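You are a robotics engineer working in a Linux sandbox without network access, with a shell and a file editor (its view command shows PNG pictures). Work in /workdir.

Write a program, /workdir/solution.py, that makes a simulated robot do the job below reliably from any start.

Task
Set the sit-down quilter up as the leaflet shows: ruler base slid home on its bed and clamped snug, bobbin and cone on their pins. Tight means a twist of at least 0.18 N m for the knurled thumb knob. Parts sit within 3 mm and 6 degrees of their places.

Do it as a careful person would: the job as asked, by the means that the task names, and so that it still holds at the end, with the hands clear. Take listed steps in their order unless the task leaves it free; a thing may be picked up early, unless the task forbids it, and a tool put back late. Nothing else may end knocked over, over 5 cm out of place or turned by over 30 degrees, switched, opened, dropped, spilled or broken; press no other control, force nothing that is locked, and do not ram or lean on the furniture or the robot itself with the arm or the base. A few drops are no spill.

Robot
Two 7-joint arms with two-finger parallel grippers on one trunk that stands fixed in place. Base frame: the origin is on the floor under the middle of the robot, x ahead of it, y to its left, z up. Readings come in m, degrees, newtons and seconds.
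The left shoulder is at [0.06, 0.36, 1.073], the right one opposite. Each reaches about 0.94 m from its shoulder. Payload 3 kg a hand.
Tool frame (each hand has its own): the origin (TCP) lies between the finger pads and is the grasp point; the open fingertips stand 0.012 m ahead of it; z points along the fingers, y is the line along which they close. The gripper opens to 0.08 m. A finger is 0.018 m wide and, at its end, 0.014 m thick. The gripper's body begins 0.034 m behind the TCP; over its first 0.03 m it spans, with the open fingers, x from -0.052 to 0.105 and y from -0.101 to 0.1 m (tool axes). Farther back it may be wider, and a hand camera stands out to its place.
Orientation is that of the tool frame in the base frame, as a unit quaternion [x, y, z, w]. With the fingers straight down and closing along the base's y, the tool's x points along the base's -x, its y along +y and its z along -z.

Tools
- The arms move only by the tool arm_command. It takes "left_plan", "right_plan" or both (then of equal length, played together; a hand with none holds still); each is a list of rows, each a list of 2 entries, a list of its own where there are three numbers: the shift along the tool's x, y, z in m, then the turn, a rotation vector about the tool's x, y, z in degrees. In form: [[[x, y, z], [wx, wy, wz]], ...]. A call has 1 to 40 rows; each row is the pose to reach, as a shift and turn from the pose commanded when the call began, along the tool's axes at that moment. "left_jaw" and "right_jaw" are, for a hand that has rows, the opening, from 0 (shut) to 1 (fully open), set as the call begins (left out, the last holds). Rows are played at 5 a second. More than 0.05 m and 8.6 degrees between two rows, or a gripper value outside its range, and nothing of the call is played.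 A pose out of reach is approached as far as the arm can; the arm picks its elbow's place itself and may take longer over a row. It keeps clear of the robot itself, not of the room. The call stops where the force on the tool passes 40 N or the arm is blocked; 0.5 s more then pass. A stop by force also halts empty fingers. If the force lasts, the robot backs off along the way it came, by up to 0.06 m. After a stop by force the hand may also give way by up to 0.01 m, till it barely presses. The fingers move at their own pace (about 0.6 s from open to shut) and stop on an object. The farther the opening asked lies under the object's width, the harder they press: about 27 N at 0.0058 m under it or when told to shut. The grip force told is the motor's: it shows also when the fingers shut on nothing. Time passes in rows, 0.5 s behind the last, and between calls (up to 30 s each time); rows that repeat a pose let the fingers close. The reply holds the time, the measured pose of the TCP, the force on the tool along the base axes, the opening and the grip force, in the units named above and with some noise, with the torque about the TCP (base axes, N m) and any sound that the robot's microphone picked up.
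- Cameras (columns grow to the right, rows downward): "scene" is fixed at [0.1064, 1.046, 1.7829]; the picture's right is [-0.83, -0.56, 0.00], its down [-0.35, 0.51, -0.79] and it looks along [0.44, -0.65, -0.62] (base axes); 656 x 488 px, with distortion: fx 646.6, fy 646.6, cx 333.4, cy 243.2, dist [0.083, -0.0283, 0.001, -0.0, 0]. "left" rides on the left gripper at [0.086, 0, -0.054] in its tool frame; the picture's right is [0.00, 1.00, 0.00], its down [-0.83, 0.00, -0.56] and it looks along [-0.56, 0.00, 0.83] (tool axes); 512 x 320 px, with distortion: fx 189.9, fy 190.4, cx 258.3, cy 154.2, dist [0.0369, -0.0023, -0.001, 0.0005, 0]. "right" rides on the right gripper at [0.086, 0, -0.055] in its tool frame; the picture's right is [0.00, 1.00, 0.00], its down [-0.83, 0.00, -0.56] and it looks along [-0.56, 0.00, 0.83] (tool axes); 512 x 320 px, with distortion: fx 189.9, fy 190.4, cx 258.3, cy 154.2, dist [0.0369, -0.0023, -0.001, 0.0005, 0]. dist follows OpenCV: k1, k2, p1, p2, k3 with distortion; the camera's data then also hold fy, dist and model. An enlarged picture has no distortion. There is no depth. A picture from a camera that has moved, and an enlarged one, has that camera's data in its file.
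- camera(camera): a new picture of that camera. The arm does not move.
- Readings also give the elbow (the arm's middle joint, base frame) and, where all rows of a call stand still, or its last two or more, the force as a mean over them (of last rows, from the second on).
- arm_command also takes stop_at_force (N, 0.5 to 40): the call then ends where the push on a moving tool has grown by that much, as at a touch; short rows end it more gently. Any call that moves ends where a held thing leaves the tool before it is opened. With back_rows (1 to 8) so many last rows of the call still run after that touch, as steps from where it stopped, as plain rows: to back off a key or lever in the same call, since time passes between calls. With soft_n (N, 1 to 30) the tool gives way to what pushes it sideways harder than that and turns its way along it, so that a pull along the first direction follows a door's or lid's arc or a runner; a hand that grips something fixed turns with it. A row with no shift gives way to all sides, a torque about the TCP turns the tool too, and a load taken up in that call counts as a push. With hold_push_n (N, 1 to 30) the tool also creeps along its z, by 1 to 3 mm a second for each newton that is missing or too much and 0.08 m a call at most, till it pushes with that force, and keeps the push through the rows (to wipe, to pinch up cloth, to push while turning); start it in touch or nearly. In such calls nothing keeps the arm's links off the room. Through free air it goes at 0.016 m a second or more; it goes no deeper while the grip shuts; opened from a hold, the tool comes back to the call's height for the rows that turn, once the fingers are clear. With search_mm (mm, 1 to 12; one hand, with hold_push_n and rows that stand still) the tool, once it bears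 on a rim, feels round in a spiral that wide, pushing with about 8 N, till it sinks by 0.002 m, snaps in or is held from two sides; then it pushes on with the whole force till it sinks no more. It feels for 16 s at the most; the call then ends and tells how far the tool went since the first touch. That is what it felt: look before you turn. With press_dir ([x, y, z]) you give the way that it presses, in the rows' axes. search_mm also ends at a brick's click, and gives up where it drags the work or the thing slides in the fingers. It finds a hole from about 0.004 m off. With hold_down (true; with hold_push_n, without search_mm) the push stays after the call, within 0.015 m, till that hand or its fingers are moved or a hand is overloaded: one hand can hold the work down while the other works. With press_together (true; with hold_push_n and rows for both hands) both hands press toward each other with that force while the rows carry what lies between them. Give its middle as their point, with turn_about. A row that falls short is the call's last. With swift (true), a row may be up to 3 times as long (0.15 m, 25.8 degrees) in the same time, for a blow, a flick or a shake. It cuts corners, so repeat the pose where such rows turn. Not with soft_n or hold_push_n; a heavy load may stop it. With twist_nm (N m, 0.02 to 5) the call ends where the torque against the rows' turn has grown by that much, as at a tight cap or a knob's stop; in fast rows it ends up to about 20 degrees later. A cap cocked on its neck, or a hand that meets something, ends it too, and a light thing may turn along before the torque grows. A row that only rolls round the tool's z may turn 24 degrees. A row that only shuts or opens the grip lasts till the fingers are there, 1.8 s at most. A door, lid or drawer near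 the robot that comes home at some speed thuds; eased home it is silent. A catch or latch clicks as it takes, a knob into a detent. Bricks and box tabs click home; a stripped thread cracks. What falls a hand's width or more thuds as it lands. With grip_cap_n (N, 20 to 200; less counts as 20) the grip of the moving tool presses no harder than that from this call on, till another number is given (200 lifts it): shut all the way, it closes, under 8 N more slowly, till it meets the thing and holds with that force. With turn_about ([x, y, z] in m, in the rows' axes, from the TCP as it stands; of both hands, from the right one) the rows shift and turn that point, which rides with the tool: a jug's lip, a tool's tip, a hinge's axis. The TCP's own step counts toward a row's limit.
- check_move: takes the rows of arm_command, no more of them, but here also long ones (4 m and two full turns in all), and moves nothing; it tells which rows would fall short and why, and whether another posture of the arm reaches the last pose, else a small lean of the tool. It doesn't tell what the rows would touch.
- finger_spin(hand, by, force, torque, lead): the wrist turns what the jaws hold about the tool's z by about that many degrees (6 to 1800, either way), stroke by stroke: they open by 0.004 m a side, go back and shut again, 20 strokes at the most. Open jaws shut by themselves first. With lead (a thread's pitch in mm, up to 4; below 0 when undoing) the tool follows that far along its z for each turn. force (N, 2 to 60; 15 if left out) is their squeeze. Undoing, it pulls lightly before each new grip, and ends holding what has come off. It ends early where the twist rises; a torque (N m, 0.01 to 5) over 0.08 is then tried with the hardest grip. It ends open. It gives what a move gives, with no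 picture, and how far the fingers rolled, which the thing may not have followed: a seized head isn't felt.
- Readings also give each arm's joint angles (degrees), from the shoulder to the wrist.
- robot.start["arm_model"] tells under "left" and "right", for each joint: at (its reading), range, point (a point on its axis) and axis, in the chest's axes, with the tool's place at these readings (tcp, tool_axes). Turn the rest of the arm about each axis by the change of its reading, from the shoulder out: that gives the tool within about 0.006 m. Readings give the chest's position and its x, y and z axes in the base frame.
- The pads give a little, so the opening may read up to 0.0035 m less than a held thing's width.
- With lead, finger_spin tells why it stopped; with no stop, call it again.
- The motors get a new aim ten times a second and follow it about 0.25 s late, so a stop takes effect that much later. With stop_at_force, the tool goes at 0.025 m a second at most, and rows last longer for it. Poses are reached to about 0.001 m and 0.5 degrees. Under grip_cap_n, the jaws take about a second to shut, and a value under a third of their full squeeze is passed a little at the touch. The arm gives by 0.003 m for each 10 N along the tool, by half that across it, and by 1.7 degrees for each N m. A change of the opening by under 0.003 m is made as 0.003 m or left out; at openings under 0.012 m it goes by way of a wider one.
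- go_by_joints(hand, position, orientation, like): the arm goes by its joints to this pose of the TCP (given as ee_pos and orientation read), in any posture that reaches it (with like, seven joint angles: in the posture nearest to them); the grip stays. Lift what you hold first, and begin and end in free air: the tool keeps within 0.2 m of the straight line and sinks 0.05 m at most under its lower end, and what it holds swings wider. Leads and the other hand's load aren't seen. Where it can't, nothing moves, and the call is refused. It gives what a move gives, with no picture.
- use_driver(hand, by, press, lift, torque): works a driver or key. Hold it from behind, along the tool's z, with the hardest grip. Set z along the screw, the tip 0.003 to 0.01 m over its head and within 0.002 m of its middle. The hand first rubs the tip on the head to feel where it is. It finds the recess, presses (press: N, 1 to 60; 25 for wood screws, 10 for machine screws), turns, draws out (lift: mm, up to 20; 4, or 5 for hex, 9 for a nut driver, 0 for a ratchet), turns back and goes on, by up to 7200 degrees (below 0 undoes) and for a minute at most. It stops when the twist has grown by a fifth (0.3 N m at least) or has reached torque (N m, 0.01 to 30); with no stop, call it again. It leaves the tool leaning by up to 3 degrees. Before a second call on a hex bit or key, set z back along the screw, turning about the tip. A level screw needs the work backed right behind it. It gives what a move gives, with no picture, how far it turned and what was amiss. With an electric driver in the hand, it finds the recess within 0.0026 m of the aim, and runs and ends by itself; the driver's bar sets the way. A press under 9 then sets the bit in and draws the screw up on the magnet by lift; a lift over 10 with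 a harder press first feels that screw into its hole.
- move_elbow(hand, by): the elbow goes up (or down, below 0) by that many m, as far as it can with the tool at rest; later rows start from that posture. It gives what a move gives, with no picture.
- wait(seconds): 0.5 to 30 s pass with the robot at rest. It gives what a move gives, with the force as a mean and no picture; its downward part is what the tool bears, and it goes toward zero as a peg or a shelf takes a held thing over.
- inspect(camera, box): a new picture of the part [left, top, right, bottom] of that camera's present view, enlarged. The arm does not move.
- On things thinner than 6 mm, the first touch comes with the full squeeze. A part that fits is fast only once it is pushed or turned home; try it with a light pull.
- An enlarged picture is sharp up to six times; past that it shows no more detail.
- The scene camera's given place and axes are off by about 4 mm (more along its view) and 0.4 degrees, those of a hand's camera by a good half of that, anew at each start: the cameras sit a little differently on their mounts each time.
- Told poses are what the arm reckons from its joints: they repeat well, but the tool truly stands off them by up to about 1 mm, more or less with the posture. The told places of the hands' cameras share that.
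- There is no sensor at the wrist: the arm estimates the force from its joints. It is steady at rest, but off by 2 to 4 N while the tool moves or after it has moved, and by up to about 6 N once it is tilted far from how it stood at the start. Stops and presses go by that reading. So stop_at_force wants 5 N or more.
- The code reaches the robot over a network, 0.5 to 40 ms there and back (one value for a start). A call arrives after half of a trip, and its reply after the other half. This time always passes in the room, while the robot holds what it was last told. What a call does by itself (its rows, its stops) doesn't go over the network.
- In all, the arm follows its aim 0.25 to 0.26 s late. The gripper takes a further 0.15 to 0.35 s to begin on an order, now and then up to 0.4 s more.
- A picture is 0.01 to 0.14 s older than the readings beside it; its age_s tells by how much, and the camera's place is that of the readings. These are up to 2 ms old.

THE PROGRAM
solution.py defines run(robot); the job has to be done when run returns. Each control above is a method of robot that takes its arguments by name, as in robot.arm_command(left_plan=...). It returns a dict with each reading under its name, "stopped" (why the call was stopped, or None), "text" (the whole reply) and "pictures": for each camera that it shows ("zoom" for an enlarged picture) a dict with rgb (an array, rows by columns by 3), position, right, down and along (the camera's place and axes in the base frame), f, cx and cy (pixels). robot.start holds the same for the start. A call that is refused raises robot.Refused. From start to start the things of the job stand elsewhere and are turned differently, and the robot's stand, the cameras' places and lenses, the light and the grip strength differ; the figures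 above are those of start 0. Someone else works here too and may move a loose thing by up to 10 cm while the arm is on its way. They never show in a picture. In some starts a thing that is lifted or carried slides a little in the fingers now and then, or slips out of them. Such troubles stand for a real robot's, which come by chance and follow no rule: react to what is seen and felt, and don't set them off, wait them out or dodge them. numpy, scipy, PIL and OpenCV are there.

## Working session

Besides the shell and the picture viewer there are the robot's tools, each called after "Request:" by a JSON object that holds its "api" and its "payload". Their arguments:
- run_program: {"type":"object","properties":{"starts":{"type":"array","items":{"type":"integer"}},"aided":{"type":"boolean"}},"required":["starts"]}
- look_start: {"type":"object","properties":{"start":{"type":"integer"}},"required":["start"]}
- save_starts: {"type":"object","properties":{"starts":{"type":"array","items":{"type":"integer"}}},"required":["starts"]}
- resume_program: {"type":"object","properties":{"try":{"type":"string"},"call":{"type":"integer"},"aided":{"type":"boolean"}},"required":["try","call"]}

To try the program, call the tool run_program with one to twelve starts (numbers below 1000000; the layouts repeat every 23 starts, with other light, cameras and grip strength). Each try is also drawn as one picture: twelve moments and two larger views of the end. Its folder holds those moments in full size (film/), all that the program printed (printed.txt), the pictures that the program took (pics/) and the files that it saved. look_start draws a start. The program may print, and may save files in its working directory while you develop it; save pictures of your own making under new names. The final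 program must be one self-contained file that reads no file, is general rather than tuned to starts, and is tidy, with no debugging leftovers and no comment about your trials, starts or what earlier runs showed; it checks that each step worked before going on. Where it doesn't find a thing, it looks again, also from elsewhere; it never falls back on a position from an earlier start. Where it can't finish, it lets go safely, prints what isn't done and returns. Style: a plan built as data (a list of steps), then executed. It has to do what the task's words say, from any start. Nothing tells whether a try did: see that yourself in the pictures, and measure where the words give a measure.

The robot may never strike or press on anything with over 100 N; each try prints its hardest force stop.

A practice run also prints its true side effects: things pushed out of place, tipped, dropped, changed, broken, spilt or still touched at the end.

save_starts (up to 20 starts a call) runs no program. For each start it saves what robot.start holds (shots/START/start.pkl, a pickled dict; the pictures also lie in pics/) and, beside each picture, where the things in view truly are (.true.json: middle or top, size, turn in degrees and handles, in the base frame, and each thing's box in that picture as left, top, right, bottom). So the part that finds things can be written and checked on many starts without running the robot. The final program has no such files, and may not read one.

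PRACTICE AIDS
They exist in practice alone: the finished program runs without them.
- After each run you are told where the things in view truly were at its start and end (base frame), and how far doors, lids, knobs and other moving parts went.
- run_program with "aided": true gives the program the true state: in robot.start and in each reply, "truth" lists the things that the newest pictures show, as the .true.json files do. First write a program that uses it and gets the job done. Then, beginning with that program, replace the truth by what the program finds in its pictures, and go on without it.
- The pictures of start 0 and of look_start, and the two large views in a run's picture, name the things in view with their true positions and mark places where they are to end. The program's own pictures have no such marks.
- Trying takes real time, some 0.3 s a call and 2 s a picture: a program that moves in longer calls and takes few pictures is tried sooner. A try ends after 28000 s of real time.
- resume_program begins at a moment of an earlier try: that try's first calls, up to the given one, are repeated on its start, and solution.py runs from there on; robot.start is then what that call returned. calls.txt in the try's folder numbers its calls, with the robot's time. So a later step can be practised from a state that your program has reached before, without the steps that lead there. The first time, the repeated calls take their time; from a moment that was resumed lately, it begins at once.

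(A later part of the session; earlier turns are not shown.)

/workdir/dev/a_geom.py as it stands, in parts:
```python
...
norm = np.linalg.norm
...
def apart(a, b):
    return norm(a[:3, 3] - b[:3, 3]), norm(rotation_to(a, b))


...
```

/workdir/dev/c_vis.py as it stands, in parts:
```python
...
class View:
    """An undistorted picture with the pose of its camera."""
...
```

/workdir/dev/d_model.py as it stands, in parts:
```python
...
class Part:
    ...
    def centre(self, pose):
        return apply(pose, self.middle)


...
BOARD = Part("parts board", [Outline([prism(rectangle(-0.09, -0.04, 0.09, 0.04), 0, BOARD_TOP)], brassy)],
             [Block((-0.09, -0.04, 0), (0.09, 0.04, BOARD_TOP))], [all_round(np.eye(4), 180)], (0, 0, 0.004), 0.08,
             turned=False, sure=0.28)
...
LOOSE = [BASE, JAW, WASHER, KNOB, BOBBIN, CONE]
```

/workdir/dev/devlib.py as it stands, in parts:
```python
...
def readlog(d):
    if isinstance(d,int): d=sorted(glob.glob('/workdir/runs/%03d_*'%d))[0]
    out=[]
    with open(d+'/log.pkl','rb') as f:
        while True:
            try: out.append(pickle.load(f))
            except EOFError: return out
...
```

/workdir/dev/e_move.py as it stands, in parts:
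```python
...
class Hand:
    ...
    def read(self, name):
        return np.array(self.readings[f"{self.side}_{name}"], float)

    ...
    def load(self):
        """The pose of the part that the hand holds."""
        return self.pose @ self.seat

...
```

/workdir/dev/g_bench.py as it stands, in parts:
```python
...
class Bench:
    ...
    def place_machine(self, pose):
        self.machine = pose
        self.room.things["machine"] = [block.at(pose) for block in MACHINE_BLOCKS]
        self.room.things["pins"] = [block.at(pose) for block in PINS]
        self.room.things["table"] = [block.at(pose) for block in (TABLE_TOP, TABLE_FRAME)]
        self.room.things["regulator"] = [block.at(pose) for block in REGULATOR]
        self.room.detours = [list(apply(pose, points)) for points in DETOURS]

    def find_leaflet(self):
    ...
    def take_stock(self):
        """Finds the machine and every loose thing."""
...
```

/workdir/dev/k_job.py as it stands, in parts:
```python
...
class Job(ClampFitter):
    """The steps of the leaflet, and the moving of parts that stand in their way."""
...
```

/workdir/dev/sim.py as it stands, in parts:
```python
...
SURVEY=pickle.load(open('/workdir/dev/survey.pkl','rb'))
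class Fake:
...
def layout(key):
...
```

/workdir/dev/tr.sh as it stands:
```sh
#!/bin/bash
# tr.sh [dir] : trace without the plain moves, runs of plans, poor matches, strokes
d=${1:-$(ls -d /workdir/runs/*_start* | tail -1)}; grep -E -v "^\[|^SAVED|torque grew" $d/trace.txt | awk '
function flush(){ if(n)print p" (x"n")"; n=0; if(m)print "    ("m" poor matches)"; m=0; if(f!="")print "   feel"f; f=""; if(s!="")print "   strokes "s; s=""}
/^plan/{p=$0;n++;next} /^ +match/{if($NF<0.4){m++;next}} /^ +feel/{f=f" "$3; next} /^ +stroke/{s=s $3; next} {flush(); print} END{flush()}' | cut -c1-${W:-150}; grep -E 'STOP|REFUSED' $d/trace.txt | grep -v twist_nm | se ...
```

```bash
cd /workdir/dev; for d in $(ls -d ../runs/* | tail -3); do echo == $d; ./tr.sh $d; done
```

```text
== ../runs/043_start10
STEP find the machine and its parts
  leaflet 0.75 [0.1279 0.0953] 13
    (12 poor matches)
    match ruler base [0.7   0.459 0.752] 0.82
    match cone [ 0.681 -0.025  0.794] 0.91
    (16 poor matches)
    match clamp jaw [0.667 0.215 0.751] 0.48
    (7 poor matches)
    match clamp jaw [0.663 0.215 0.751] 0.54
    (7 poor matches)
    match clamp jaw [0.663 0.207 0.751] 0.41
    (9 poor matches)
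TROUBLE the clamp jaw is not to be seen
  leaflet 0.71 [0.1283 0.0955] 13
    (11 poor matches)
    match ruler base [0.679 0.418 0.746] 0.81
    match cone [ 0.688 -0.039  0.788] 0.93
    (17 poor matches)
    match clamp jaw [0.667 0.214 0.751] 0.49
    (7 poor matches)
    match clamp jaw [0.663 0.214 0.751] 0.52
    (6 poor matches)
    match clamp jaw [0.663 0.206 0.751] 0.47
    (9 poor matches)
TROUBLE the clamp jaw is not to be seen
  leaflet 0.73 [0.1279 0.0959] 13
    (11 poor matches)
    match ruler base [0.679 0.418 0.746] 0.81
    match cone [ 0.688 -0.039  0.788] 0.9
    (17 poor matches)
    match clamp jaw [0.667 0.214 0.751] 0.52
    (8 poor matches)
    match clamp jaw [0.663 0.214 0.751] 0.55
    match washer [0.671 0.15  0.748] 0.94
    (15 poor matches)
    match knob [0.658 0.075 0.766] 0.67
    (5 poor matches)
    match bobbin [ 0.856 -0.219  0.751] 0.6
STEP clear the way
plan cone right 1.06 6 [[0.25, 0.07, -0.97], [0.25, 0.06, -0.97]] (x2)
park cone [-0.1  -0.49 -0.  ] 1.06
plan cone right 1.06 6 [[0.25, 0.07, -0.97], [0.25, 0.06, -0.97]] (x1)
  close cone 0.87 0.88 [-0.0002 -0.0004 -0.0006]
  close cone 0.89 0.88 [-0.0001 -0.0001 -0.0002]
  hold cone 0.90 [-0.1  0.1 -0. ] [-0.  -0.1  0. ] 0.89 [ 0.1  0.1 -0.4] [ 0.  -0.4 -0. ]
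  hold cone 0.89 [ 0.  -0.2  0. ] [ 0.1  0.  -0. ] 0.88 [-0.1 -0.2  0.8] [ 0.1 -0.  -0. ]
plan knob left 1.43 1 [[0.81, 0.47, -0.34], [-0.12, -0.32, -0.94]] (x6)
park knob [-0.22 -0.14  0.  ] 1.43
plan knob left 1.43 1 [[0.81, 0.47, -0.34], [-0.12, -0.32, -0.94]] (x1)
  close knob 0.22 0.35 [-0.0002 -0.0004 -0.0001]
    match knob [0.677 0.102 0.776] 0.71
plan knob left 1.57 1 [[0.91, 0.24, -0.34], [-0.12, -0.32, -0.94]] (x1)
    (1 poor matches)
  close knob 0.88 0.91 [-0.0018  0.0017  0.0004]
  close knob 0.74 0.94 [ 0.0002  0.0001 -0.0002]
  hold knob 0.50 [0.1 0.1 0.1] [ 0. -0.  0.] 0.78 [1.7 0.1 1.6] [0.  4.7 0. ]
  hold knob 0.47 [ 0.1 -0.   0.1] [-0. -0. -0.] 0.84 [ 1.2 -0.2  0.1] [-0.   0.4 -0.1]
drag bobbin right 0.46 [-0.   -0.04 -0.  ] [[0.99, -0.1, 0.0], [0.08, 0.74, -0.67]]
  close bobbin 0.04 0.01 [-0.002  -0.0011 -0.    ]
    (2 poor matches)
    match bobbin [ 0.928 -0.188  0.751] 0.99
plan bobbin right 0.49 1 [[0.0, 0.0, -1.0], [0.0, 0.0, -1.0]] (x12)
    (1 poor matches)
drag clamp jaw left 1.0 [0.03 0.03 0.  ] [[-0.79, 0.62, 0.0], [-0.4, -0.51, -0.77]]
  close clamp jaw 0.57 0.46 [ 0.0042  0.0016 -0.    ]
  close clamp jaw 0.43 0.41 [0.0003 0.     0.0001]
       ["stopped in row 3 (left hand): the force on the tool changed by as much as was asked; the commanded pose now lies on the row's line, as far al
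TROUBLE the left hand did not get through (stopped in row 3 (left hand): the force on the tool changed by as much as was asked; the commanded pose now
plan bobbin right 0.49 1 [[0.0, 0.0, -1.0], [0.0, 0.0, -1.0]] (x14)
drag clamp jaw left 1.0 [0.04 0.01 0.  ] [[-0.74, 0.67, 0.0], [-0.43, -0.48, -0.77]]
  close clamp jaw 0.5 0.48 [-0.0026 -0.0007  0.    ]
  close clamp jaw 0.29 0.46 [ 0.001  -0.0045  0.0001]
    (18 poor matches)
    match clamp jaw [0.662 0.212 0.745] 0.51
    (2 poor matches)
    match clamp jaw [0.663 0.21  0.751] 0.53
    (17 poor matches)
    match clamp jaw [0.683 0.222 0.751] 0.47
    (14 poor matches)
    match clamp jaw [0.662 0.212 0.745] 0.57
    (2 poor matches)
drag clamp jaw left 1.0 [0.03 0.03 0.  ] [[-0.79, 0.62, 0.0], [-0.4, -0.51, -0.77]]
  close clamp jaw 0.57 0.46 [ 0.0042  0.0016 -0.    ]
  close clamp jaw 0.44 0.42 [0.0002 0.     0.0001]
       ["stopped in row 3 (left hand): the force on the tool changed by as much as was asked; the commanded pose now lies on the row's line, as far al
TROUBLE the left hand did not get through (stopped in row 3 (left hand): the force on the tool changed by as much as was asked; the commanded pose now
plan bobbin right 0.49 1 [[0.0, 0.0, -1.0], [0.0, 0.0, -1.0]] (x14)
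drag clamp jaw left 1.0 [0.04 0.01 0.  ] [[-0.79, 0.62, 0.0], [-0.4, -0.51, -0.77]]
  close clamp jaw 0.5 0.47 [-0.0027 -0.      0.    ]
  close clamp jaw 0.3 0.45 [ 0.0012 -0.0044  0.0001]
    (18 poor matches)
    match clamp jaw [0.661 0.208 0.745] 0.5
    (2 poor matches)
    match clamp jaw [0.663 0.206 0.751] 0.49
    (32 poor matches)
    match clamp jaw [0.661 0.208 0.745] 0.57
    (2 poor matches)
drag clamp jaw left 1.0 [0.02 0.03 0.  ] [[-0.83, 0.56, 0.0], [-0.36, -0.53, -0.77]]
  close clamp jaw 0.55 0.46 [ 0.0047  0.0017 -0.    ]
  close clamp jaw 0.43 0.42 [0.0002 0.     0.    ]
       ["stopped in row 3 (left hand): the force on the tool changed by as much as was asked; the commanded pose now lies on the row's line, as far al
TROUBLE the left hand did not get through (stopped in row 3 (left hand): the force on the tool changed by as much as was asked; the commanded pose now
plan bobbin right 0.49 1 [[0.0, 0.0, -1.0], [0.0, 0.0, -1.0]] (x14)
drag clamp jaw left 1.0 [0.03 0.03 0.  ] [[-0.83, 0.56, 0.0], [-0.36, -0.53, -0.77]]
  close clamp jaw 0.5 0.46 [-0.0015 -0.0001  0.    ]
  close clamp jaw 0.32 0.44 [ 0.0005 -0.0041  0.0001]
    (18 poor matches)
    match clamp jaw [0.66  0.204 0.745] 0.47
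    (2 poor matches)
    match clamp jaw [0.663 0.202 0.751] 0.49
    (17 poor matches)
    match clamp jaw [0.671 0.214 0.751] 0.4
    (14 poor matches)
    match clamp jaw [0.66  0.204 0.745] 0.59
    (2 poor matches)
drag clamp jaw left 1.0 [0.02 0.03 0.  ] [[-0.98, 0.17, 0.0], [-0.11, -0.63, -0.77]]
  close clamp jaw 0.49 0.45 [ 0.005   0.0017 -0.    ]
  close clamp jaw 0.39 0.46 [-0.0002 -0.      0.0001]
       ["stopped in row 3 (left hand): the force on the tool changed by as much as was asked; the commanded pose now lies on the row's line, as far al
TROUBLE the left hand did not get through (stopped in row 3 (left hand): the force on the tool changed by as much as was asked; the commanded pose now
Stopped: the left hand did not get through (stopped in row 3 (left hand): the force on the tool changed by as much as was asked; the commanded pose no
[367] arm l5 t446 [0.6728,0.2223,0.7805] F[1.4,-1.7,3.6]  in row 3 (left hand): the force on the tool changed by as much as was asked; the commanded pose now lies on the 
[424] arm l5 t552 [0.6714,0.2185,0.7804] F[0.8,-1.8,3.2]  in row 3 (left hand): the force on the tool changed by as much as was asked; the commanded pose now lies on the 
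[481] arm l5 t661 [0.6695,0.2143,0.7807] F[2.4,-1.2,3.6]  in row 3 (left hand): the force on the tool changed by as much as was asked; the commanded pose now lies on the 
[538] arm l5 t770 [0.6636,0.2111,0.7805] F[4.9,-0.9,4.6]  in row 3 (left hand): the force on the tool changed by as much as was asked; the commanded pose now lies on the 
== ../runs/043_start3
STEP find the machine and its parts
  leaflet 0.76 [0.1729 0.2069] -7
    (6 poor matches)
    match clamp jaw [0.602 0.163 0.751] 0.99
    (1 poor matches)
    match ruler base [0.7   0.407 0.752] 0.78
    match cone [ 0.616 -0.069  0.794] 0.99
    match washer [0.629 0.091 0.748] 0.86
    match knob [0.646 0.039 0.768] 0.83
    (15 poor matches)
    match bobbin [0.853 0.057 0.751] 0.98
STEP clear the way
plan cone right 0.96 6 [[0.0, 0.0, -1.0], [0.0, 0.0, -1.0]] (x2)
park cone [-0.16 -0.49  0.  ] 0.96
plan cone right 0.96 6 [[0.0, 0.0, -1.0], [0.0, 0.0, -1.0]] (x1)
  close cone 0.89 0.88 [ 0.0007  0.002  -0.    ]
  close cone 0.82 0.84 [ 0.0002 -0.0001  0.0001]
  hold cone 0.93 [0.1 0.1 0. ] [-0.   0.1 -0. ] 0.92 [0.2 0.1 0.4] [ 0.  0. -0.]
  hold cone 0.66 [-0.1 -0.1  0. ] [ 0.1 -0.1  0. ] 0.94 [-0.8 -0.2  0.6] [ 0.1 -1.   0. ]
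plan knob left 2.08 1 [[0.81, 0.47, -0.34], [-0.28, -0.19, -0.94]] (x6)
park knob [-0.22 -0.16  0.  ] 2.08
plan knob left 2.03 1 [[0.94, 0.0, -0.34], [-0.28, 0.2, -0.94]] (x10)
park knob [-0.22 -0.1   0.  ] 2.03
plan knob left 2.03 1 [[0.94, 0.0, -0.34], [-0.28, 0.2, -0.94]] (x6)
  close knob 0.42 0.82 [0.0004 0.0031 0.0001]
  close knob 0.37 0.84 [0.     0.0003 0.0001]
    match knob [0.645 0.046 0.76 ] 0.84
    match knob [0.645 0.046 0.76 ] 0.49
plan knob left 1.46 1 [[0.94, 0.0, -0.34], [-0.28, 0.2, -0.94]] (x1)
  close knob 0.85 0.96 [-0.0007 -0.0001  0.0009]
  close knob 0.76 0.94 [ 0.     -0.      0.0001]
  hold knob 0.58 [0.1 0.1 0.1] [-0.  0. -0.] 0.74 [1.6 0.  1.3] [0.  4.  0.1]
  hold knob 0.56 [-0.   0.1 -0.1] [0. 0. 0.] 0.78 [ 0.3  0.1 -0.7] [-0.  -0.2  0. ]
drag bobbin left 0.31 [0.   0.08 0.  ] [[-0.98, -0.17, -0.12], [0.21, -0.82, -0.53]]
  close bobbin 0.99 1.0 [-0.0011  0.0008  0.0003]
  close bobbin 0.89 1.0 [0.0001 0.0002 0.0002]
       ["stopped in row 5 (left hand): the force on the tool changed by as much as was asked; the commanded pose now lies on the row's line, as far al
TROUBLE the left hand did not get through (stopped in row 5 (left hand): the force on the tool changed by as much as was asked; the commanded pose now
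plan knob left 0.63 1 [[0.56, -0.4, -0.73], [0.68, -0.01, -0.73]] (x2)
drag bobbin left 0.31 [0.   0.08 0.  ] [[-0.98, -0.17, -0.12], [0.21, -0.82, -0.53]]
  close bobbin 0.99 1.0 [-0.0002  0.0003 -0.0001]
  close bobbin 0.58 1.0 [ 0.0002 -0.0003 -0.0006]
       ["stopped in row 5 (left hand): the force on the tool changed by as much as was asked; the commanded pose now lies on the row's line, as far al
TROUBLE the left hand did not get through (stopped in row 5 (left hand): the force on the tool changed by as much as was asked; the commanded pose now
plan knob left 0.63 1 [[0.56, -0.4, -0.73], [0.68, -0.01, -0.73]] (x2)
drag bobbin left 0.34 [0.   0.08 0.  ] [[-0.98, -0.17, -0.12], [0.21, -0.82, -0.53]]
  close bobbin 0.98 1.0 [ 0.0002 -0.      0.0003]
  close bobbin 0.81 1.0 [-0.0001  0.0001  0.0001]
       ["stopped in row 6 (left hand): the force on the tool changed by as much as was asked; the commanded pose now lies on the row's line, as far al
TROUBLE the left hand did not get through (stopped in row 6 (left hand): the force on the tool changed by as much as was asked; the commanded pose now
plan knob left 0.63 1 [[0.56, -0.4, -0.73], [0.68, -0.01, -0.73]] (x2)
drag bobbin left 0.33 [0.   0.08 0.  ] [[-0.98, -0.17, -0.12], [0.21, -0.82, -0.53]]
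  close bobbin 0.99 1.0 [-0.      0.0003 -0.    ]
  close bobbin 0.97 1.0 [ 0.     -0.0001 -0.    ]
       ["stopped in row 5 (left hand): the force on the tool changed by as much as was asked; the commanded pose now lies on the row's line, as far al
TROUBLE the left hand did not get through (stopped in row 5 (left hand): the force on the tool changed by as much as was asked; the commanded pose now
Stopped: the left hand did not get through (stopped in row 5 (left hand): the force on the tool changed by as much as was asked; the commanded pose no
[124] arm l6 t215 [0.8598,0.0663,0.7715] F[-1.8,1.8,-3.4]  in row 5 (left hand): the force on the tool changed by as much as was asked; the commanded pose now lies on the
[130] arm l6 t230 [0.8592,0.0669,0.7711] F[-3.6,1.8,-0.8]  in row 5 (left hand): the force on the tool changed by as much as was asked; the commanded pose now lies on the
[136] arm l6 t245 [0.8607,0.0645,0.7716] F[0.3,8.58,-1.78]  in row 6 (left hand): the force on the tool changed by as much as was asked; the commanded pose now lies on th
[142] arm l6 t260 [0.8597,0.0671,0.771] F[-3.8,2.6,0.0]  in row 5 (left hand): the force on the tool changed by as much as was asked; the commanded pose now lies on the r
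== ../runs/043_start8
STEP find the machine and its parts
  leaflet 0.92 [0.0939 0.2284] 0
    match clamp jaw [0.733 0.053 0.751] 0.75
    match parts board [ 0.697 -0.023  0.75 ] 0.53
    match clamp jaw [0.742 0.048 0.745] 1.0
    (3 poor matches)
    match ruler base [0.798 0.356 0.752] 0.83
    match cone [ 0.776 -0.452  0.794] 0.81
    (2 poor matches)
    match washer [ 0.713 -0.007  0.748] 0.76
    match knob [ 0.685 -0.064  0.768] 0.64
    match bobbin [ 0.781 -0.14   0.751] 0.91
STEP clear the way
plan knob left 1.74 1 [[0.66, 0.66, -0.34], [-0.12, -0.32, -0.94]] (x7)
park knob [-0.19 -0.11  0.01] 1.74
plan knob left 1.74 1 [[0.66, 0.66, -0.34], [-0.12, -0.32, -0.94]] (x1)
  close knob 0.65 0.86 [0.0002 0.0028 0.0004]
  close knob 0.69 0.89 [-0.0001 -0.0002  0.0004]
  hold knob 0.24 [ 0.  -0.   0.1] [-0. -0. -0.] 0.71 [2.1 0.2 1.3] [0.  3.8 0.1]
  hold knob 0.65 [-0.2  0.1 -0.2] [0. 0. 0.] 0.82 [ 0.4  0.  -1. ] [ 0.  -0.2  0.1]
drag bobbin right 0.93 [ 0.01  0.04 -0.  ] [[-0.69, -0.72, 0.0], [0.53, -0.52, -0.67]]
  close bobbin 0.97 0.99 [0.0006 0.0029 0.0016]
  close bobbin 0.93 0.76 [-0.0001  0.0001  0.0007]
    (10 poor matches)
    match bobbin [ 0.777 -0.148  0.751] 0.89
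    match bobbin [ 0.777 -0.148  0.751] 0.5
drag bobbin right 0.9 [ 0.01  0.04 -0.  ] [[-0.69, -0.72, 0.0], [0.53, -0.52, -0.67]]
  close bobbin 0.98 0.99 [-0.0002  0.0011  0.0015]
  close bobbin 0.69 0.8 [-0.0001  0.      0.0005]
    (12 poor matches)
    match bobbin [ 0.777 -0.148  0.751] 0.78
    match bobbin [ 0.777 -0.148  0.751] 0.46
drag bobbin right 0.92 [ 0.01  0.04 -0.  ] [[-0.69, -0.72, 0.0], [0.53, -0.52, -0.67]]
  close bobbin 0.97 0.99 [0.0001 0.0011 0.0015]
  close bobbin 0.83 0.75 [-0.0001  0.0001  0.0005]
    (12 poor matches)
    match bobbin [ 0.777 -0.148  0.751] 0.89
    match bobbin [ 0.777 -0.148  0.751] 0.47
drag bobbin right 0.9 [ 0.01  0.04 -0.  ] [[-0.69, -0.72, 0.0], [0.53, -0.52, -0.67]]
  close bobbin 0.97 0.99 [-0.0002  0.0009  0.0015]
  close bobbin 0.81 0.72 [-0.0001  0.0001  0.0006]
    (10 poor matches)
    match bobbin [ 0.777 -0.144  0.751] 0.8
    match bobbin [ 0.777 -0.144  0.751] 0.49
plan bobbin right 2.2 2 [[0.5, -0.5, -0.71], [0.68, -0.19, -0.71]] (x2)
park bobbin [-0.18 -0.47  0.  ] 2.2
plan bobbin right 2.43 1 [[0.5, -0.5, -0.71], [0.68, -0.19, -0.71]] (x2)
park bobbin [-0.12 -0.18  0.  ] 2.43
plan bobbin right 2.21 3 [[0.5, -0.5, -0.71], [0.5, -0.5, -0.71]] (x2)
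park bobbin [-0.2  -0.53  0.  ] 2.21
plan bobbin right 2.2 2 [[0.5, -0.5, -0.71], [0.68, -0.19, -0.71]] (x1)
  close bobbin 0.97 0.99 [-0.0005  0.0009  0.0015]
  close bobbin 0.64 0.04 [-0.0001  0.0001  0.0007]
    match bobbin [ 0.788 -0.145  0.747] 0.65
plan bobbin right 2.18 2 [[0.5, -0.5, -0.71], [0.68, -0.19, -0.71]] (x1)
    (1 poor matches)
  close bobbin 0.95 0.99 [-0.0001  0.0004  0.0015]
  close bobbin 0.74 0.0 [-0.      0.0001  0.0005]
    match bobbin [ 0.788 -0.146  0.747] 0.7
plan bobbin right 2.13 2 [[0.5, -0.5, -0.71], [0.68, -0.19, -0.71]] (x1)
    (1 poor matches)
  close bobbin 0.98 0.99 [-0.0004  0.0001  0.0013]
  close bobbin 0.69 0.0 [-0.0001  0.0001  0.0004]
    match bobbin [ 0.788 -0.145  0.747] 0.7
plan bobbin right 2.16 2 [[0.5, -0.5, -0.71], [0.68, -0.19, -0.71]] (x1)
    (1 poor matches)
  close bobbin 0.98 0.99 [-0.0001  0.0003  0.0015]
  close bobbin 0.59 0.0 [-0.0001  0.0001  0.0006]
    match bobbin [ 0.788 -0.146  0.747] 0.71
    (1 poor matches)
TROUBLE the bobbin could not be gripped
plan bobbin right 2.17 2 [[0.5, -0.5, -0.71], [0.68, -0.19, -0.71]] (x4)
park bobbin [-0.18 -0.47  0.  ] 2.17
plan bobbin right 2.41 1 [[0.5, -0.5, -0.71], [0.68, -0.19, -0.71]] (x2)
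park bobbin [-0.12 -0.18  0.  ] 2.41
plan bobbin right 2.18 3 [[0.5, -0.5, -0.71], [0.5, -0.5, -0.71]] (x2)
park bobbin [-0.2  -0.53  0.  ] 2.18
plan bobbin right 2.17 2 [[0.5, -0.5, -0.71], [0.68, -0.19, -0.71]] (x1)
  close bobbin 0.96 0.99 [-0.0002  0.0003  0.0013]
  close bobbin 0.68 0.0 [-0.      0.0001  0.0004]
    match bobbin [ 0.788 -0.146  0.747] 0.73
plan bobbin right 2.17 2 [[0.5, -0.5, -0.71], [0.68, -0.19, -0.71]] (x1)
    (1 poor matches)
  close bobbin 0.98 0.99 [-0.0001  0.0004  0.0014]
  close bobbin 0.63 0.0 [-0.0001  0.0001  0.0006]
    match bobbin [ 0.788 -0.146  0.747] 0.58
plan bobbin right 2.13 2 [[0.5, -0.5, -0.71], [0.68, -0.19, -0.71]] (x1)
    (1 poor matches)
  close bobbin 0.96 0.99 [-0.0003 -0.0003  0.0014]
  close bobbin 0.73 0.0 [-0.0001  0.0001  0.0004]
    match bobbin [ 0.788 -0.146  0.747] 0.68
plan bobbin right 2.16 2 [[0.5, -0.5, -0.71], [0.68, -0.19, -0.71]] (x1)
    (1 poor matches)
  close bobbin 0.98 0.99 [-0.0001  0.0003  0.0014]
  close bobbin 0.73 0.0 [-0.      0.0001  0.0004]
    match bobbin [ 0.788 -0.146  0.747] 0.67
    (1 poor matches)
TROUBLE the bobbin could not be gripped
plan bobbin right 2.13 2 [[0.5, -0.5, -0.71], [0.68, -0.19, -0.71]] (x4)
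park bobbin [-0.18 -0.47  0.  ] 2.13
plan bobbin right 2.37 1 [[0.5, -0.5, -0.71], [0.68, -0.19, -0.71]] (x2)
park bobbin [-0.12 -0.18  0.  ] 2.37
plan bobbin right 2.14 3 [[0.5, -0.5, -0.71], [0.5, -0.5, -0.71]] (x2)
park bobbin [-0.2  -0.53  0.  ] 2.14
plan bobbin right 2.13 2 [[0.5, -0.5, -0.71], [0.68, -0.19, -0.71]] (x1)
  close bobbin 0.98 0.99 [-0.0005  0.      0.0013]
  close bobbin 0.62 0.01 [-0.0001  0.0001  0.0006]
    match bobbin [ 0.788 -0.145  0.747] 0.69
plan bobbin right 2.12 2 [[0.5, -0.5, -0.71], [0.68, -0.19, -0.71]] (x1)
    (1 poor matches)
  close bobbin 0.97 0.99 [-0.0004  0.      0.0015]
  close bobbin 0.66 0.0 [-0.0001  0.0001  0.0005]
    match bobbin [ 0.788 -0.145  0.747] 0.66
plan bobbin right 2.14 2 [[0.5, -0.5, -0.71], [0.68, -0.19, -0.71]] (x1)
    (1 poor matches)
  close bobbin 0.98 0.99 [-0.0005  0.0001  0.0014]
  close bobbin 0.65 0.06 [-0.0001  0.0001  0.0005]
    match bobbin [ 0.788 -0.145  0.747] 0.67
plan bobbin right 2.17 2 [[0.5, -0.5, -0.71], [0.68, -0.19, -0.71]] (x1)
    (1 poor matches)
  close bobbin 0.99 0.98 [-0.0001  0.0004  0.0015]
  close bobbin 0.64 0.0 [-0.0001  0.0001  0.0007]
    match bobbin [ 0.788 -0.145  0.747] 0.68
    (1 poor matches)
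TROUBLE the bobbin could not be gripped
plan bobbin right 2.12 2 [[0.5, -0.5, -0.71], [0.68, -0.19, -0.71]] (x4)
park bobbin [-0.18 -0.47  0.  ] 2.12
plan bobbin right 2.36 1 [[0.5, -0.5, -0.71], [0.68, -0.19, -0.71]] (x2)
park bobbin [-0.12 -0.18  0.  ] 2.36
plan bobbin right 2.13 3 [[0.5, -0.5, -0.71], [0.5, -0.5, -0.71]] (x2)
park bobbin [-0.2  -0.53  0.  ] 2.13
plan bobbin right 2.12 2 [[0.5, -0.5, -0.71], [0.68, -0.19, -0.71]] (x1)
  close bobbin 0.98 0.97 [-0.0006 -0.0001  0.0014]
  close bobbin 0.63 0.08 [-0.0001  0.0001  0.0005]
    match bobbin [ 0.787 -0.145  0.747] 0.69
plan bobbin right 2.16 2 [[0.5, -0.5, -0.71], [0.68, -0.19, -0.71]] (x1)
    (1 poor matches)
  close bobbin 0.96 0.99 [-0.0001  0.0004  0.0015]
  close bobbin 0.65 0.0 [-0.0001  0.0001  0.0007]
    match bobbin [ 0.788 -0.145  0.747] 0.61
plan bobbin right 2.13 2 [[0.5, -0.5, -0.71], [0.68, -0.19, -0.71]] (x1)
    (1 poor matches)
  close bobbin 0.98 0.99 [-0.0003  0.      0.0015]
  close bobbin 0.68 0.01 [-0.0001  0.0001  0.0005]
    match bobbin [ 0.788 -0.145  0.747] 0.63
plan bobbin right 2.17 2 [[0.5, -0.5, -0.71], [0.68, -0.19, -0.71]] (x1)
    (1 poor matches)
  close bobbin 0.95 0.99 [-0.0001  0.0005  0.0014]
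  close bobbin 0.7 0.0 [-0.0001  0.0001  0.0005]
    match bobbin [ 0.788 -0.145  0.747] 0.69
    (1 poor matches)
TROUBLE the bobbin could not be gripped
Stopped: the bobbin could not be gripped. Not done: clear the way.
```

```bash
cd /workdir/dev; grep -n -A22 -m1 "^drag" ../runs/043_start8/trace.txt | cut -c1-210; grep -A16 -m1 "^drag" ../runs/043_start3/trace.txt | cut -c1-210; cat > pic.py <<'E'
import sys,glob,devlib as D,cv2
d=glob.glob('/workdir/runs/'+sys.argv[1]+'*')[0]; L=D.readlog(d); want=[]
for a in sys.argv[3:]:
    if '-' in a: i,j=map(int,a.split('-')); want+=[k for k in range(i,min(j+1,len(L))) if L[k][0]=='inspect']
    else: want.append(int(a))
z=[L[i][2]['pictures']['zoom']['rgb'] for i in want]; z=[p if p.shape[1]==512 else cv2.resize(p,(512,320),interpolation=cv2.INTER_AREA) for p in z]
print(want); D.show(z,int(sys.argv[2]))
E
```

```text
58:drag bobbin right 0.93 [ 0.01  0.04 -0.  ] [[-0.69, -0.72, 0.0], [0.53, -0.52, -0.67]]
59-[41] go_ l0 t67 [0.6839,0.2985,1.0324] F[0.9,0.6,1.4] M[0.23,0.2,-0.14] g0.027/0.1 q[0,15,2,105,15,60,-62]  
60-[42] go_ l0 t70 [0.451,0.5197,1.1398] F[-0.5,0.5,1.2] M[0.09,-0.04,-0.03] g0.027/0.0 q[-24,-24,2,134,1,71,-23]  
61-[43] arm l3 t72 [0.4501,0.5195,1.1398] F[-0.35,0.47,1.2] M[0.09,0.02,-0.04] g0.08/0.1 q[-24,-25,2,134,1,71,-23] {'left_jaw': 1.0} 
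62-[44] go_ r0 t74 [0.6607,-0.4051,1.0679] F[-1.3,-0.6,-0.4] M[-0.01,-0.07,0.02] g0.08/0.0 q[9,8,-6,112,-36,60,-39]  
63-[45] go_ r0 t77 [0.751,-0.1201,0.8861] F[-1.2,-2.4,1.3] M[0.22,0.1,0.01] g0.08/0.0 q[31,42,-6,92,-62,48,-65]  
64-[46] go_ r0 t79 [0.7503,-0.1189,0.8063] F[-1.0,-1.4,1.6] M[0.1,0.02,0.06] g0.08/0.0 q[32,51,-7,88,-64,45,-59]  
65-[47] arm r3 t81 [0.7503,-0.119,0.8062] F[-0.92,-1.35,1.6] M[0.11,0.0,0.07] g0.0/15.3 q[32,51,-7,88,-64,45,-59] {'right_jaw': 0.0} 
66-  close bobbin 0.97 0.99 [0.0006 0.0029 0.0016]
67-[49] arm r4 t83 [0.7685,-0.1332,0.7857] F[-0.47,-1.4,0.95] M[0.12,0.11,0.0] g0.0/15.7 q[30,55,-7,84,-64,44,-60]  
68-  close bobbin 0.93 0.76 [-0.0001  0.0001  0.0007]
69-[51] arm r5 t85 [0.7826,-0.1467,0.7727] F[-0.34,-1.14,1.27] M[0.16,0.13,-0.11] g0.0/15.8 q[28,58,-8,80,-64,43,-61] {'stop_at_force': 10} 
70-[52] arm r6 t86 [0.7832,-0.1472,0.7658] F[-0.52,-0.47,1.52] M[0.07,-0.02,-0.05] g0.0/16.2 q[28,59,-8,80,-64,42,-60] {'stop_at_force': 7} 
71-[53] arm r11 t89 [0.7935,-0.1088,0.7653] F[-1.02,-2.13,1.0] M[0.27,0.06,0.07] g0.0/15.5 q[30,63,-6,71,-61,47,-64] {'stop_at_force': 15} 
72-[54] arm r4 t90 [0.7935,-0.1086,0.7707] F[-1.22,-3.07,2.04] M[0.32,0.08,0.08] g0.0/15.3 q[30,63,-6,72,-61,47,-64]  
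73-[55] arm r4 t92 [0.7748,-0.0905,0.7944] F[-0.58,-1.23,-0.44] M[0.12,0.04,-0.05] g0.03/0.1 q[32,58,-5,76,-61,48,-63] {'right_jaw': 0.375} 
74-    match bobbin [ 0.797 -0.112  0.748] 0.0
75-    match bobbin [ 0.797 -0.112  0.748] 0.0
76-    match bobbin [ 0.793 -0.144  0.751] 0.13
77-    match bobbin [ 0.793 -0.144  0.751] 0.04
78-    match bobbin [ 0.725 -0.083  0.751] 0.01
79-    match bobbin [ 0.725 -0.083  0.751] 0.01
80-    match bobbin [ 0.777 -0.068  0.751] 0.0
drag bobbin left 0.31 [0.   0.08 0.  ] [[-0.98, -0.17, -0.12], [0.21, -0.82, -0.53]]
[112] go_ l0 t199 [0.604,-0.0496,0.8378] F[0.3,4.1,-1.1] M[-0.3,0.04,0.1] g0.0266/0.1 q[1,67,57,73,-50,84,-124]  
[113] go_ l0 t200 [0.616,-0.0882,0.8863] F[0.1,2.5,-1.7] M[-0.31,0.11,-0.03] g0.0266/0.1 q[3,66,61,71,-53,82,-90]  
[114] go_ l0 t202 [0.6221,-0.1259,0.94] F[-2.0,1.9,-1.6] M[-0.22,-0.17,0.04] g0.0266/0.0 q[6,62,60,68,-51,79,-58]  
[115] go_ l0 t203 [0.6342,-0.0865,1.3479] F[-1.2,1.4,-3.2] M[-0.45,-0.23,-0.08] g0.0266/0.0 q[-10,31,67,64,-18,68,-83]  
[116] go_ l0 t205 [0.7957,0.024,1.262] F[-2.7,0.3,-1.4] M[-0.38,-0.25,0.13] g0.0266/0.1 q[-12,45,57,56,-4,59,-46]  
[117] go_ l0 t206 [0.9132,0.1711,1.1305] F[-1.9,0.6,-1.4] M[-0.41,-0.18,0.31] g0.0266/0.0 q[-14,60,47,47,8,49,-9]  
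[118] go_ l0 t208 [0.9652,0.3336,0.9701] F[-1.1,0.6,-1.5] M[-0.19,-0.31,0.18] g0.0266/0.1 q[-17,74,38,39,20,40,29]  
[119] go_ l0 t210 [0.8612,0.1196,0.784] F[-1.8,1.7,-2.5] M[-0.48,-0.15,0.18] g0.0266/0.1 q[-8,81,37,51,32,43,69]  
[120] arm l3 t211 [0.8612,0.1197,0.7841] F[-1.57,2.75,-0.52] M[-0.39,-0.05,0.19] g0.0/15.6 q[-8,81,37,50,31,44,69] {'left_jaw': 0.0} 
  close bobbin 0.99 1.0 [-0.0011  0.0008  0.0003]
[122] arm l4 t213 [0.8599,0.0871,0.7742] F[-1.95,1.33,-0.04] M[-0.27,-0.15,0.26] g0.0/15.4 q[-4,85,36,45,31,43,71]  
  close bobbin 0.89 1.0 [0.0001 0.0002 0.0002]
[124] arm l6 t215 [0.8598,0.0663,0.7715] F[-1.8,1.8,-3.4] M[-0.56,-0.28,0.11] g0.0/15.7 q[0,87,36,39,30,44,72] {'stop_at_force': 10} STOP stopped in row 5 (left hand): the force on the tool changed by as much a
       ["stopped in row 5 (left hand): the force on the tool changed by as much as was asked; the commanded pose now lies on the row's line, as far along as the tool got"]
TROUBLE the left hand did not get through (stopped in row 5 (left hand): the force on the tool changed by as much as was asked; the commanded pose now lies on the row's line, as far along as the tool got)
[125] arm l6 t217 [0.8514,0.1,0.7923] F[-1.9,0.89,-1.61] M[-0.24,-0.26,0.2] g0.0/15.6 q[-8,78,37,56,33,40,68] {'stop_at_force': 15} 
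```

```bash
cd /workdir/dev; python3 pic.py 043_start8 3 48 50 56 57 58 59; cp ../pics/a.png ../pics/b.png;  python3 pic.py 043_start3 3 121 123 127; python3 - <<'E'
import cv2,numpy as np
a=cv2.imread('/workdir/pics/a.png'); b=cv2.imread('/workdir/pics/b.png'); cv2.imwrite('/workdir/pics/a.png',np.vstack([b,a]))
E
```

```text
[48, 50, 56, 57, 58, 59]
[121, 123, 127]
```

View /workdir/pics/a.png

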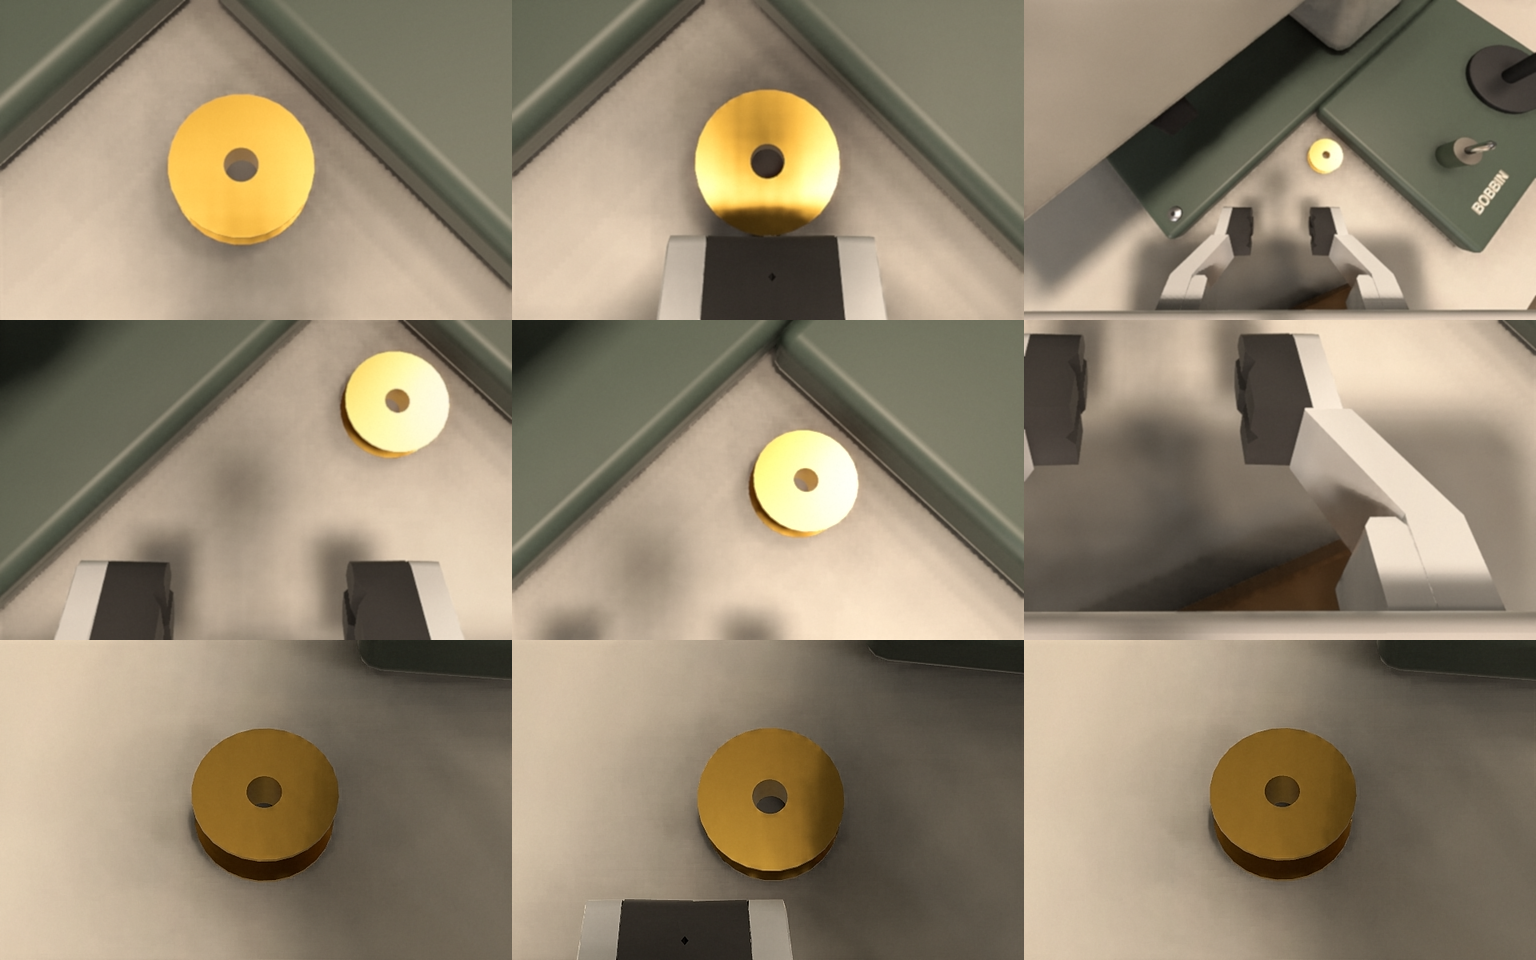

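```bash
cd /workdir/dev; diff <(sed -n '/def match/,$p' bak1/g_bench.py) <(sed -n '/def match/,$p' g_bench.py); cat > tf.py <<'E'
"""finder regression on the survey views"""
exec(open('sim.py').read().split("class Dry")[0])
exec("def layout"+open('sim.py').read().split("def layout")[1].split("def make")[0])
for key in sys.argv[1:] or map(str,range(12)):
    s,M,P,_=layout(key); S=SURVEY[s]
    R=Fake(pickle.load(open(f'/workdir/shots/{s}/start.pkl','rb'))); J=Job(R); t=time.time()
    def fm(): 
        J.views=[View(*v) for v in S['vs'][:6]]; J.place_machine(M); J.find_leaflet()
    J.find_machine=fm; J.find=lambda part:None; out=io.StringIO()
    with contextlib.redirect_stdout(out): J.take_stock()
    best={}
    for l in out.getvalue().split('\n'):
        if 'match' in l: n=l.split('[')[0].split()[-1]; best[n]=max(best.get(n,0),float(l.split()[-1]))
    row=[]
    for p in LOOSE+[BOARD]:
        n=p.name.split()[-1]
        if p not in J.poses: row.append('%s:MISS(%.2f)'%(n,best.get(n,0))); continue
        d=(p.centre(J.poses[p])-p.centre(P[p]))*1000
        row.append('%s:%.2f/%d,%d%s'%(n,best.get(n,0),norm(d[:2]),d[2],'' if p.turned else '/%d°'%apart(J.poses[p],P[p])[1]))
    print(key,*row,'%ds'%(time.time()-t),flush=True)
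E
python3 -c "
import pickle; S=pickle.load(open('survey.pkl','rb')); print(len(S[0]['vs']), [type(x) for x in S[0]['vs'][0]])"; (OMP_NUM_THREADS=1 python3 tf.py 0 1 2 3 4 5 > /tmp/a.txt & OMP_NUM_THREADS=1 python3 tf.py 6 7 8 9 10 11 > /tmp/b.txt; wait); cat /tmp/a.txt /tmp/b.txt
```

```text
3a4
>         hiders, best = self.hiders(part.name), (part.sure, None)
5c6
<             certainty, pose = match(part, stance, views, spot, heights, self.hiders(part.name))
---
>             certainty, pose = match(part, stance, views, spot, heights, hiders)
7,9c8,10
<             if certainty >= part.sure:
<                 return pose
<         return None
---
>             if certainty > best[0] and all(block.distance(part.centre(pose)) > 0 for block in hiders):
>                 best = certainty, pose
>         return best[1]
18,19c19,20
<         if part is KNOB and BOARD in self.poses:
<             likely = [apply(self.poses[BOARD], (x, 0, 0.028)) for x in (-0.0685, 0.0685)] + likely
---
>         if part is KNOB and BOARD in self.poses and KNOB not in self.poses:
>             likely = [apply(self.poses[BOARD] @ KNOB_PLACE, 0.028 * Z)] + likely
21,23c22
<             pose = self.match(part, views, spot)
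<             if pose is None and hand and part.radius < 0.05:
<                 pose = self.match(part, [hand.look(spot, 3 * part.radius)], spot)
---
>             pose = self.match(part, [hand.look(spot, 3 * part.radius)] if hand and part is not BASE else views, spot)
48,50c47,50
<         self.stock(JAW)
<         missing = [part for part in (BOARD, JAW, BASE, CONE, WASHER, KNOB, BOBBIN) if not self.stock(part)]
<         for part in missing:
---
>         self.search(JAW, self.views)
>         if self.search(BOARD, self.views):
>             self.find_risers()
>         for part in [part for part in (JAW, BASE, CONE, WASHER, KNOB, BOBBIN) if not self.search(part, self.views)]:
53,57c53,61
<     def stock(self, part):
<         found = self.search(part, self.views)
<         if found and part is BOARD:
<             self.room.things["risers"] = [block.at(self.poses[BOARD]) for block in RISERS]
<         return found
---
>     def find_risers(self):
>         """Turns the board's pose so that its risers are at the end where the jaw's blue is."""
>         def blueness(board):
>             spot = apply(board @ JAW_PLACE, (RISER_TOP + JAW_THICK) * Z)
>             return max(view.sample(blue, 2, view.project(spot)[None, None])[0, 0]
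>                        for view in sharpest(self.views, spot, ()) or self.views)
> 
>         self.note(BOARD, max(self.poses[BOARD], self.poses[BOARD] @ turn(Z, 180), key=blueness))
>         self.room.things["risers"] = [block.at(self.poses[BOARD]) for block in RISERS]
6 [<class 'dict'>, <class 'numpy.ndarray'>]
0 base:0.82/5,0/0° jaw:0.99/4,-7/0° washer:0.78/2,0 knob:0.61/3,0 bobbin:0.94/0,0 cone:0.99/0,0 board:0.58/11,0/0° 12s
1 base:0.78/2,0/0° jaw:1.00/0,-7/0° washer:0.75/2,0 knob:0.78/3,0 bobbin:MISS(0.21) cone:0.91/1,0 board:0.69/6,0/0° 9s
2 base:0.84/4,0/0° jaw:1.00/4,0/0° washer:0.84/1,0 knob:0.86/4,-7 bobbin:0.89/3,0 cone:0.79/1,0 board:0.58/8,0/0° 8s
3 base:0.81/4,0/0° jaw:0.98/1,-7/0° washer:0.85/3,-7 knob:0.82/3,-7 bobbin:MISS(0.31) cone:0.99/2,0 board:0.32/6,0/0° 10s
4 base:0.85/5,0/0° jaw:MISS(0.13) washer:0.62/10,-15 knob:MISS(0.09) bobbin:0.93/1,0 cone:0.93/1,0 board:MISS(0.18) 8s
5 base:0.83/2,0/0° jaw:0.98/0,0/0° washer:0.70/0,0 knob:0.73/1,0 bobbin:0.92/1,0 cone:0.79/1,0 board:0.64/8,0/0° 8s
6 base:0.84/2,0/0° jaw:0.98/3,-7/0° washer:0.79/2,0 knob:0.63/1,0 bobbin:0.87/1,0 cone:0.76/1,0 board:0.62/5,0/0° 11s
7 base:0.83/4,0/0° jaw:1.00/3,0/0° washer:0.79/3,0 knob:MISS(0.26) bobbin:0.99/3,0 cone:1.00/1,0 board:0.39/11,0/0° 9s
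8 base:0.82/1,0/0° jaw:0.99/1,0/0° washer:0.74/3,0 knob:0.64/2,0 bobbin:0.96/3,0 cone:0.81/3,0 board:0.40/11,0/0° 9s
9 base:0.81/4,0/0° jaw:1.00/1,0/0° washer:0.79/3,0 knob:0.86/2,0 bobbin:0.89/3,0 cone:1.00/2,0 board:0.40/12,0/0° 9s
10 base:0.81/4,0/0° jaw:MISS(0.00) washer:0.71/5,-7 knob:MISS(0.24) bobbin:MISS(0.14) cone:0.92/0,0 board:0.37/70,0/179° 10s
11 base:0.82/1,0/0° jaw:MISS(0.27) washer:0.80/3,-7 knob:0.69/1,0 bobbin:0.77/1,0 cone:0.79/1,0 board:0.39/62,0/179° 9s
```

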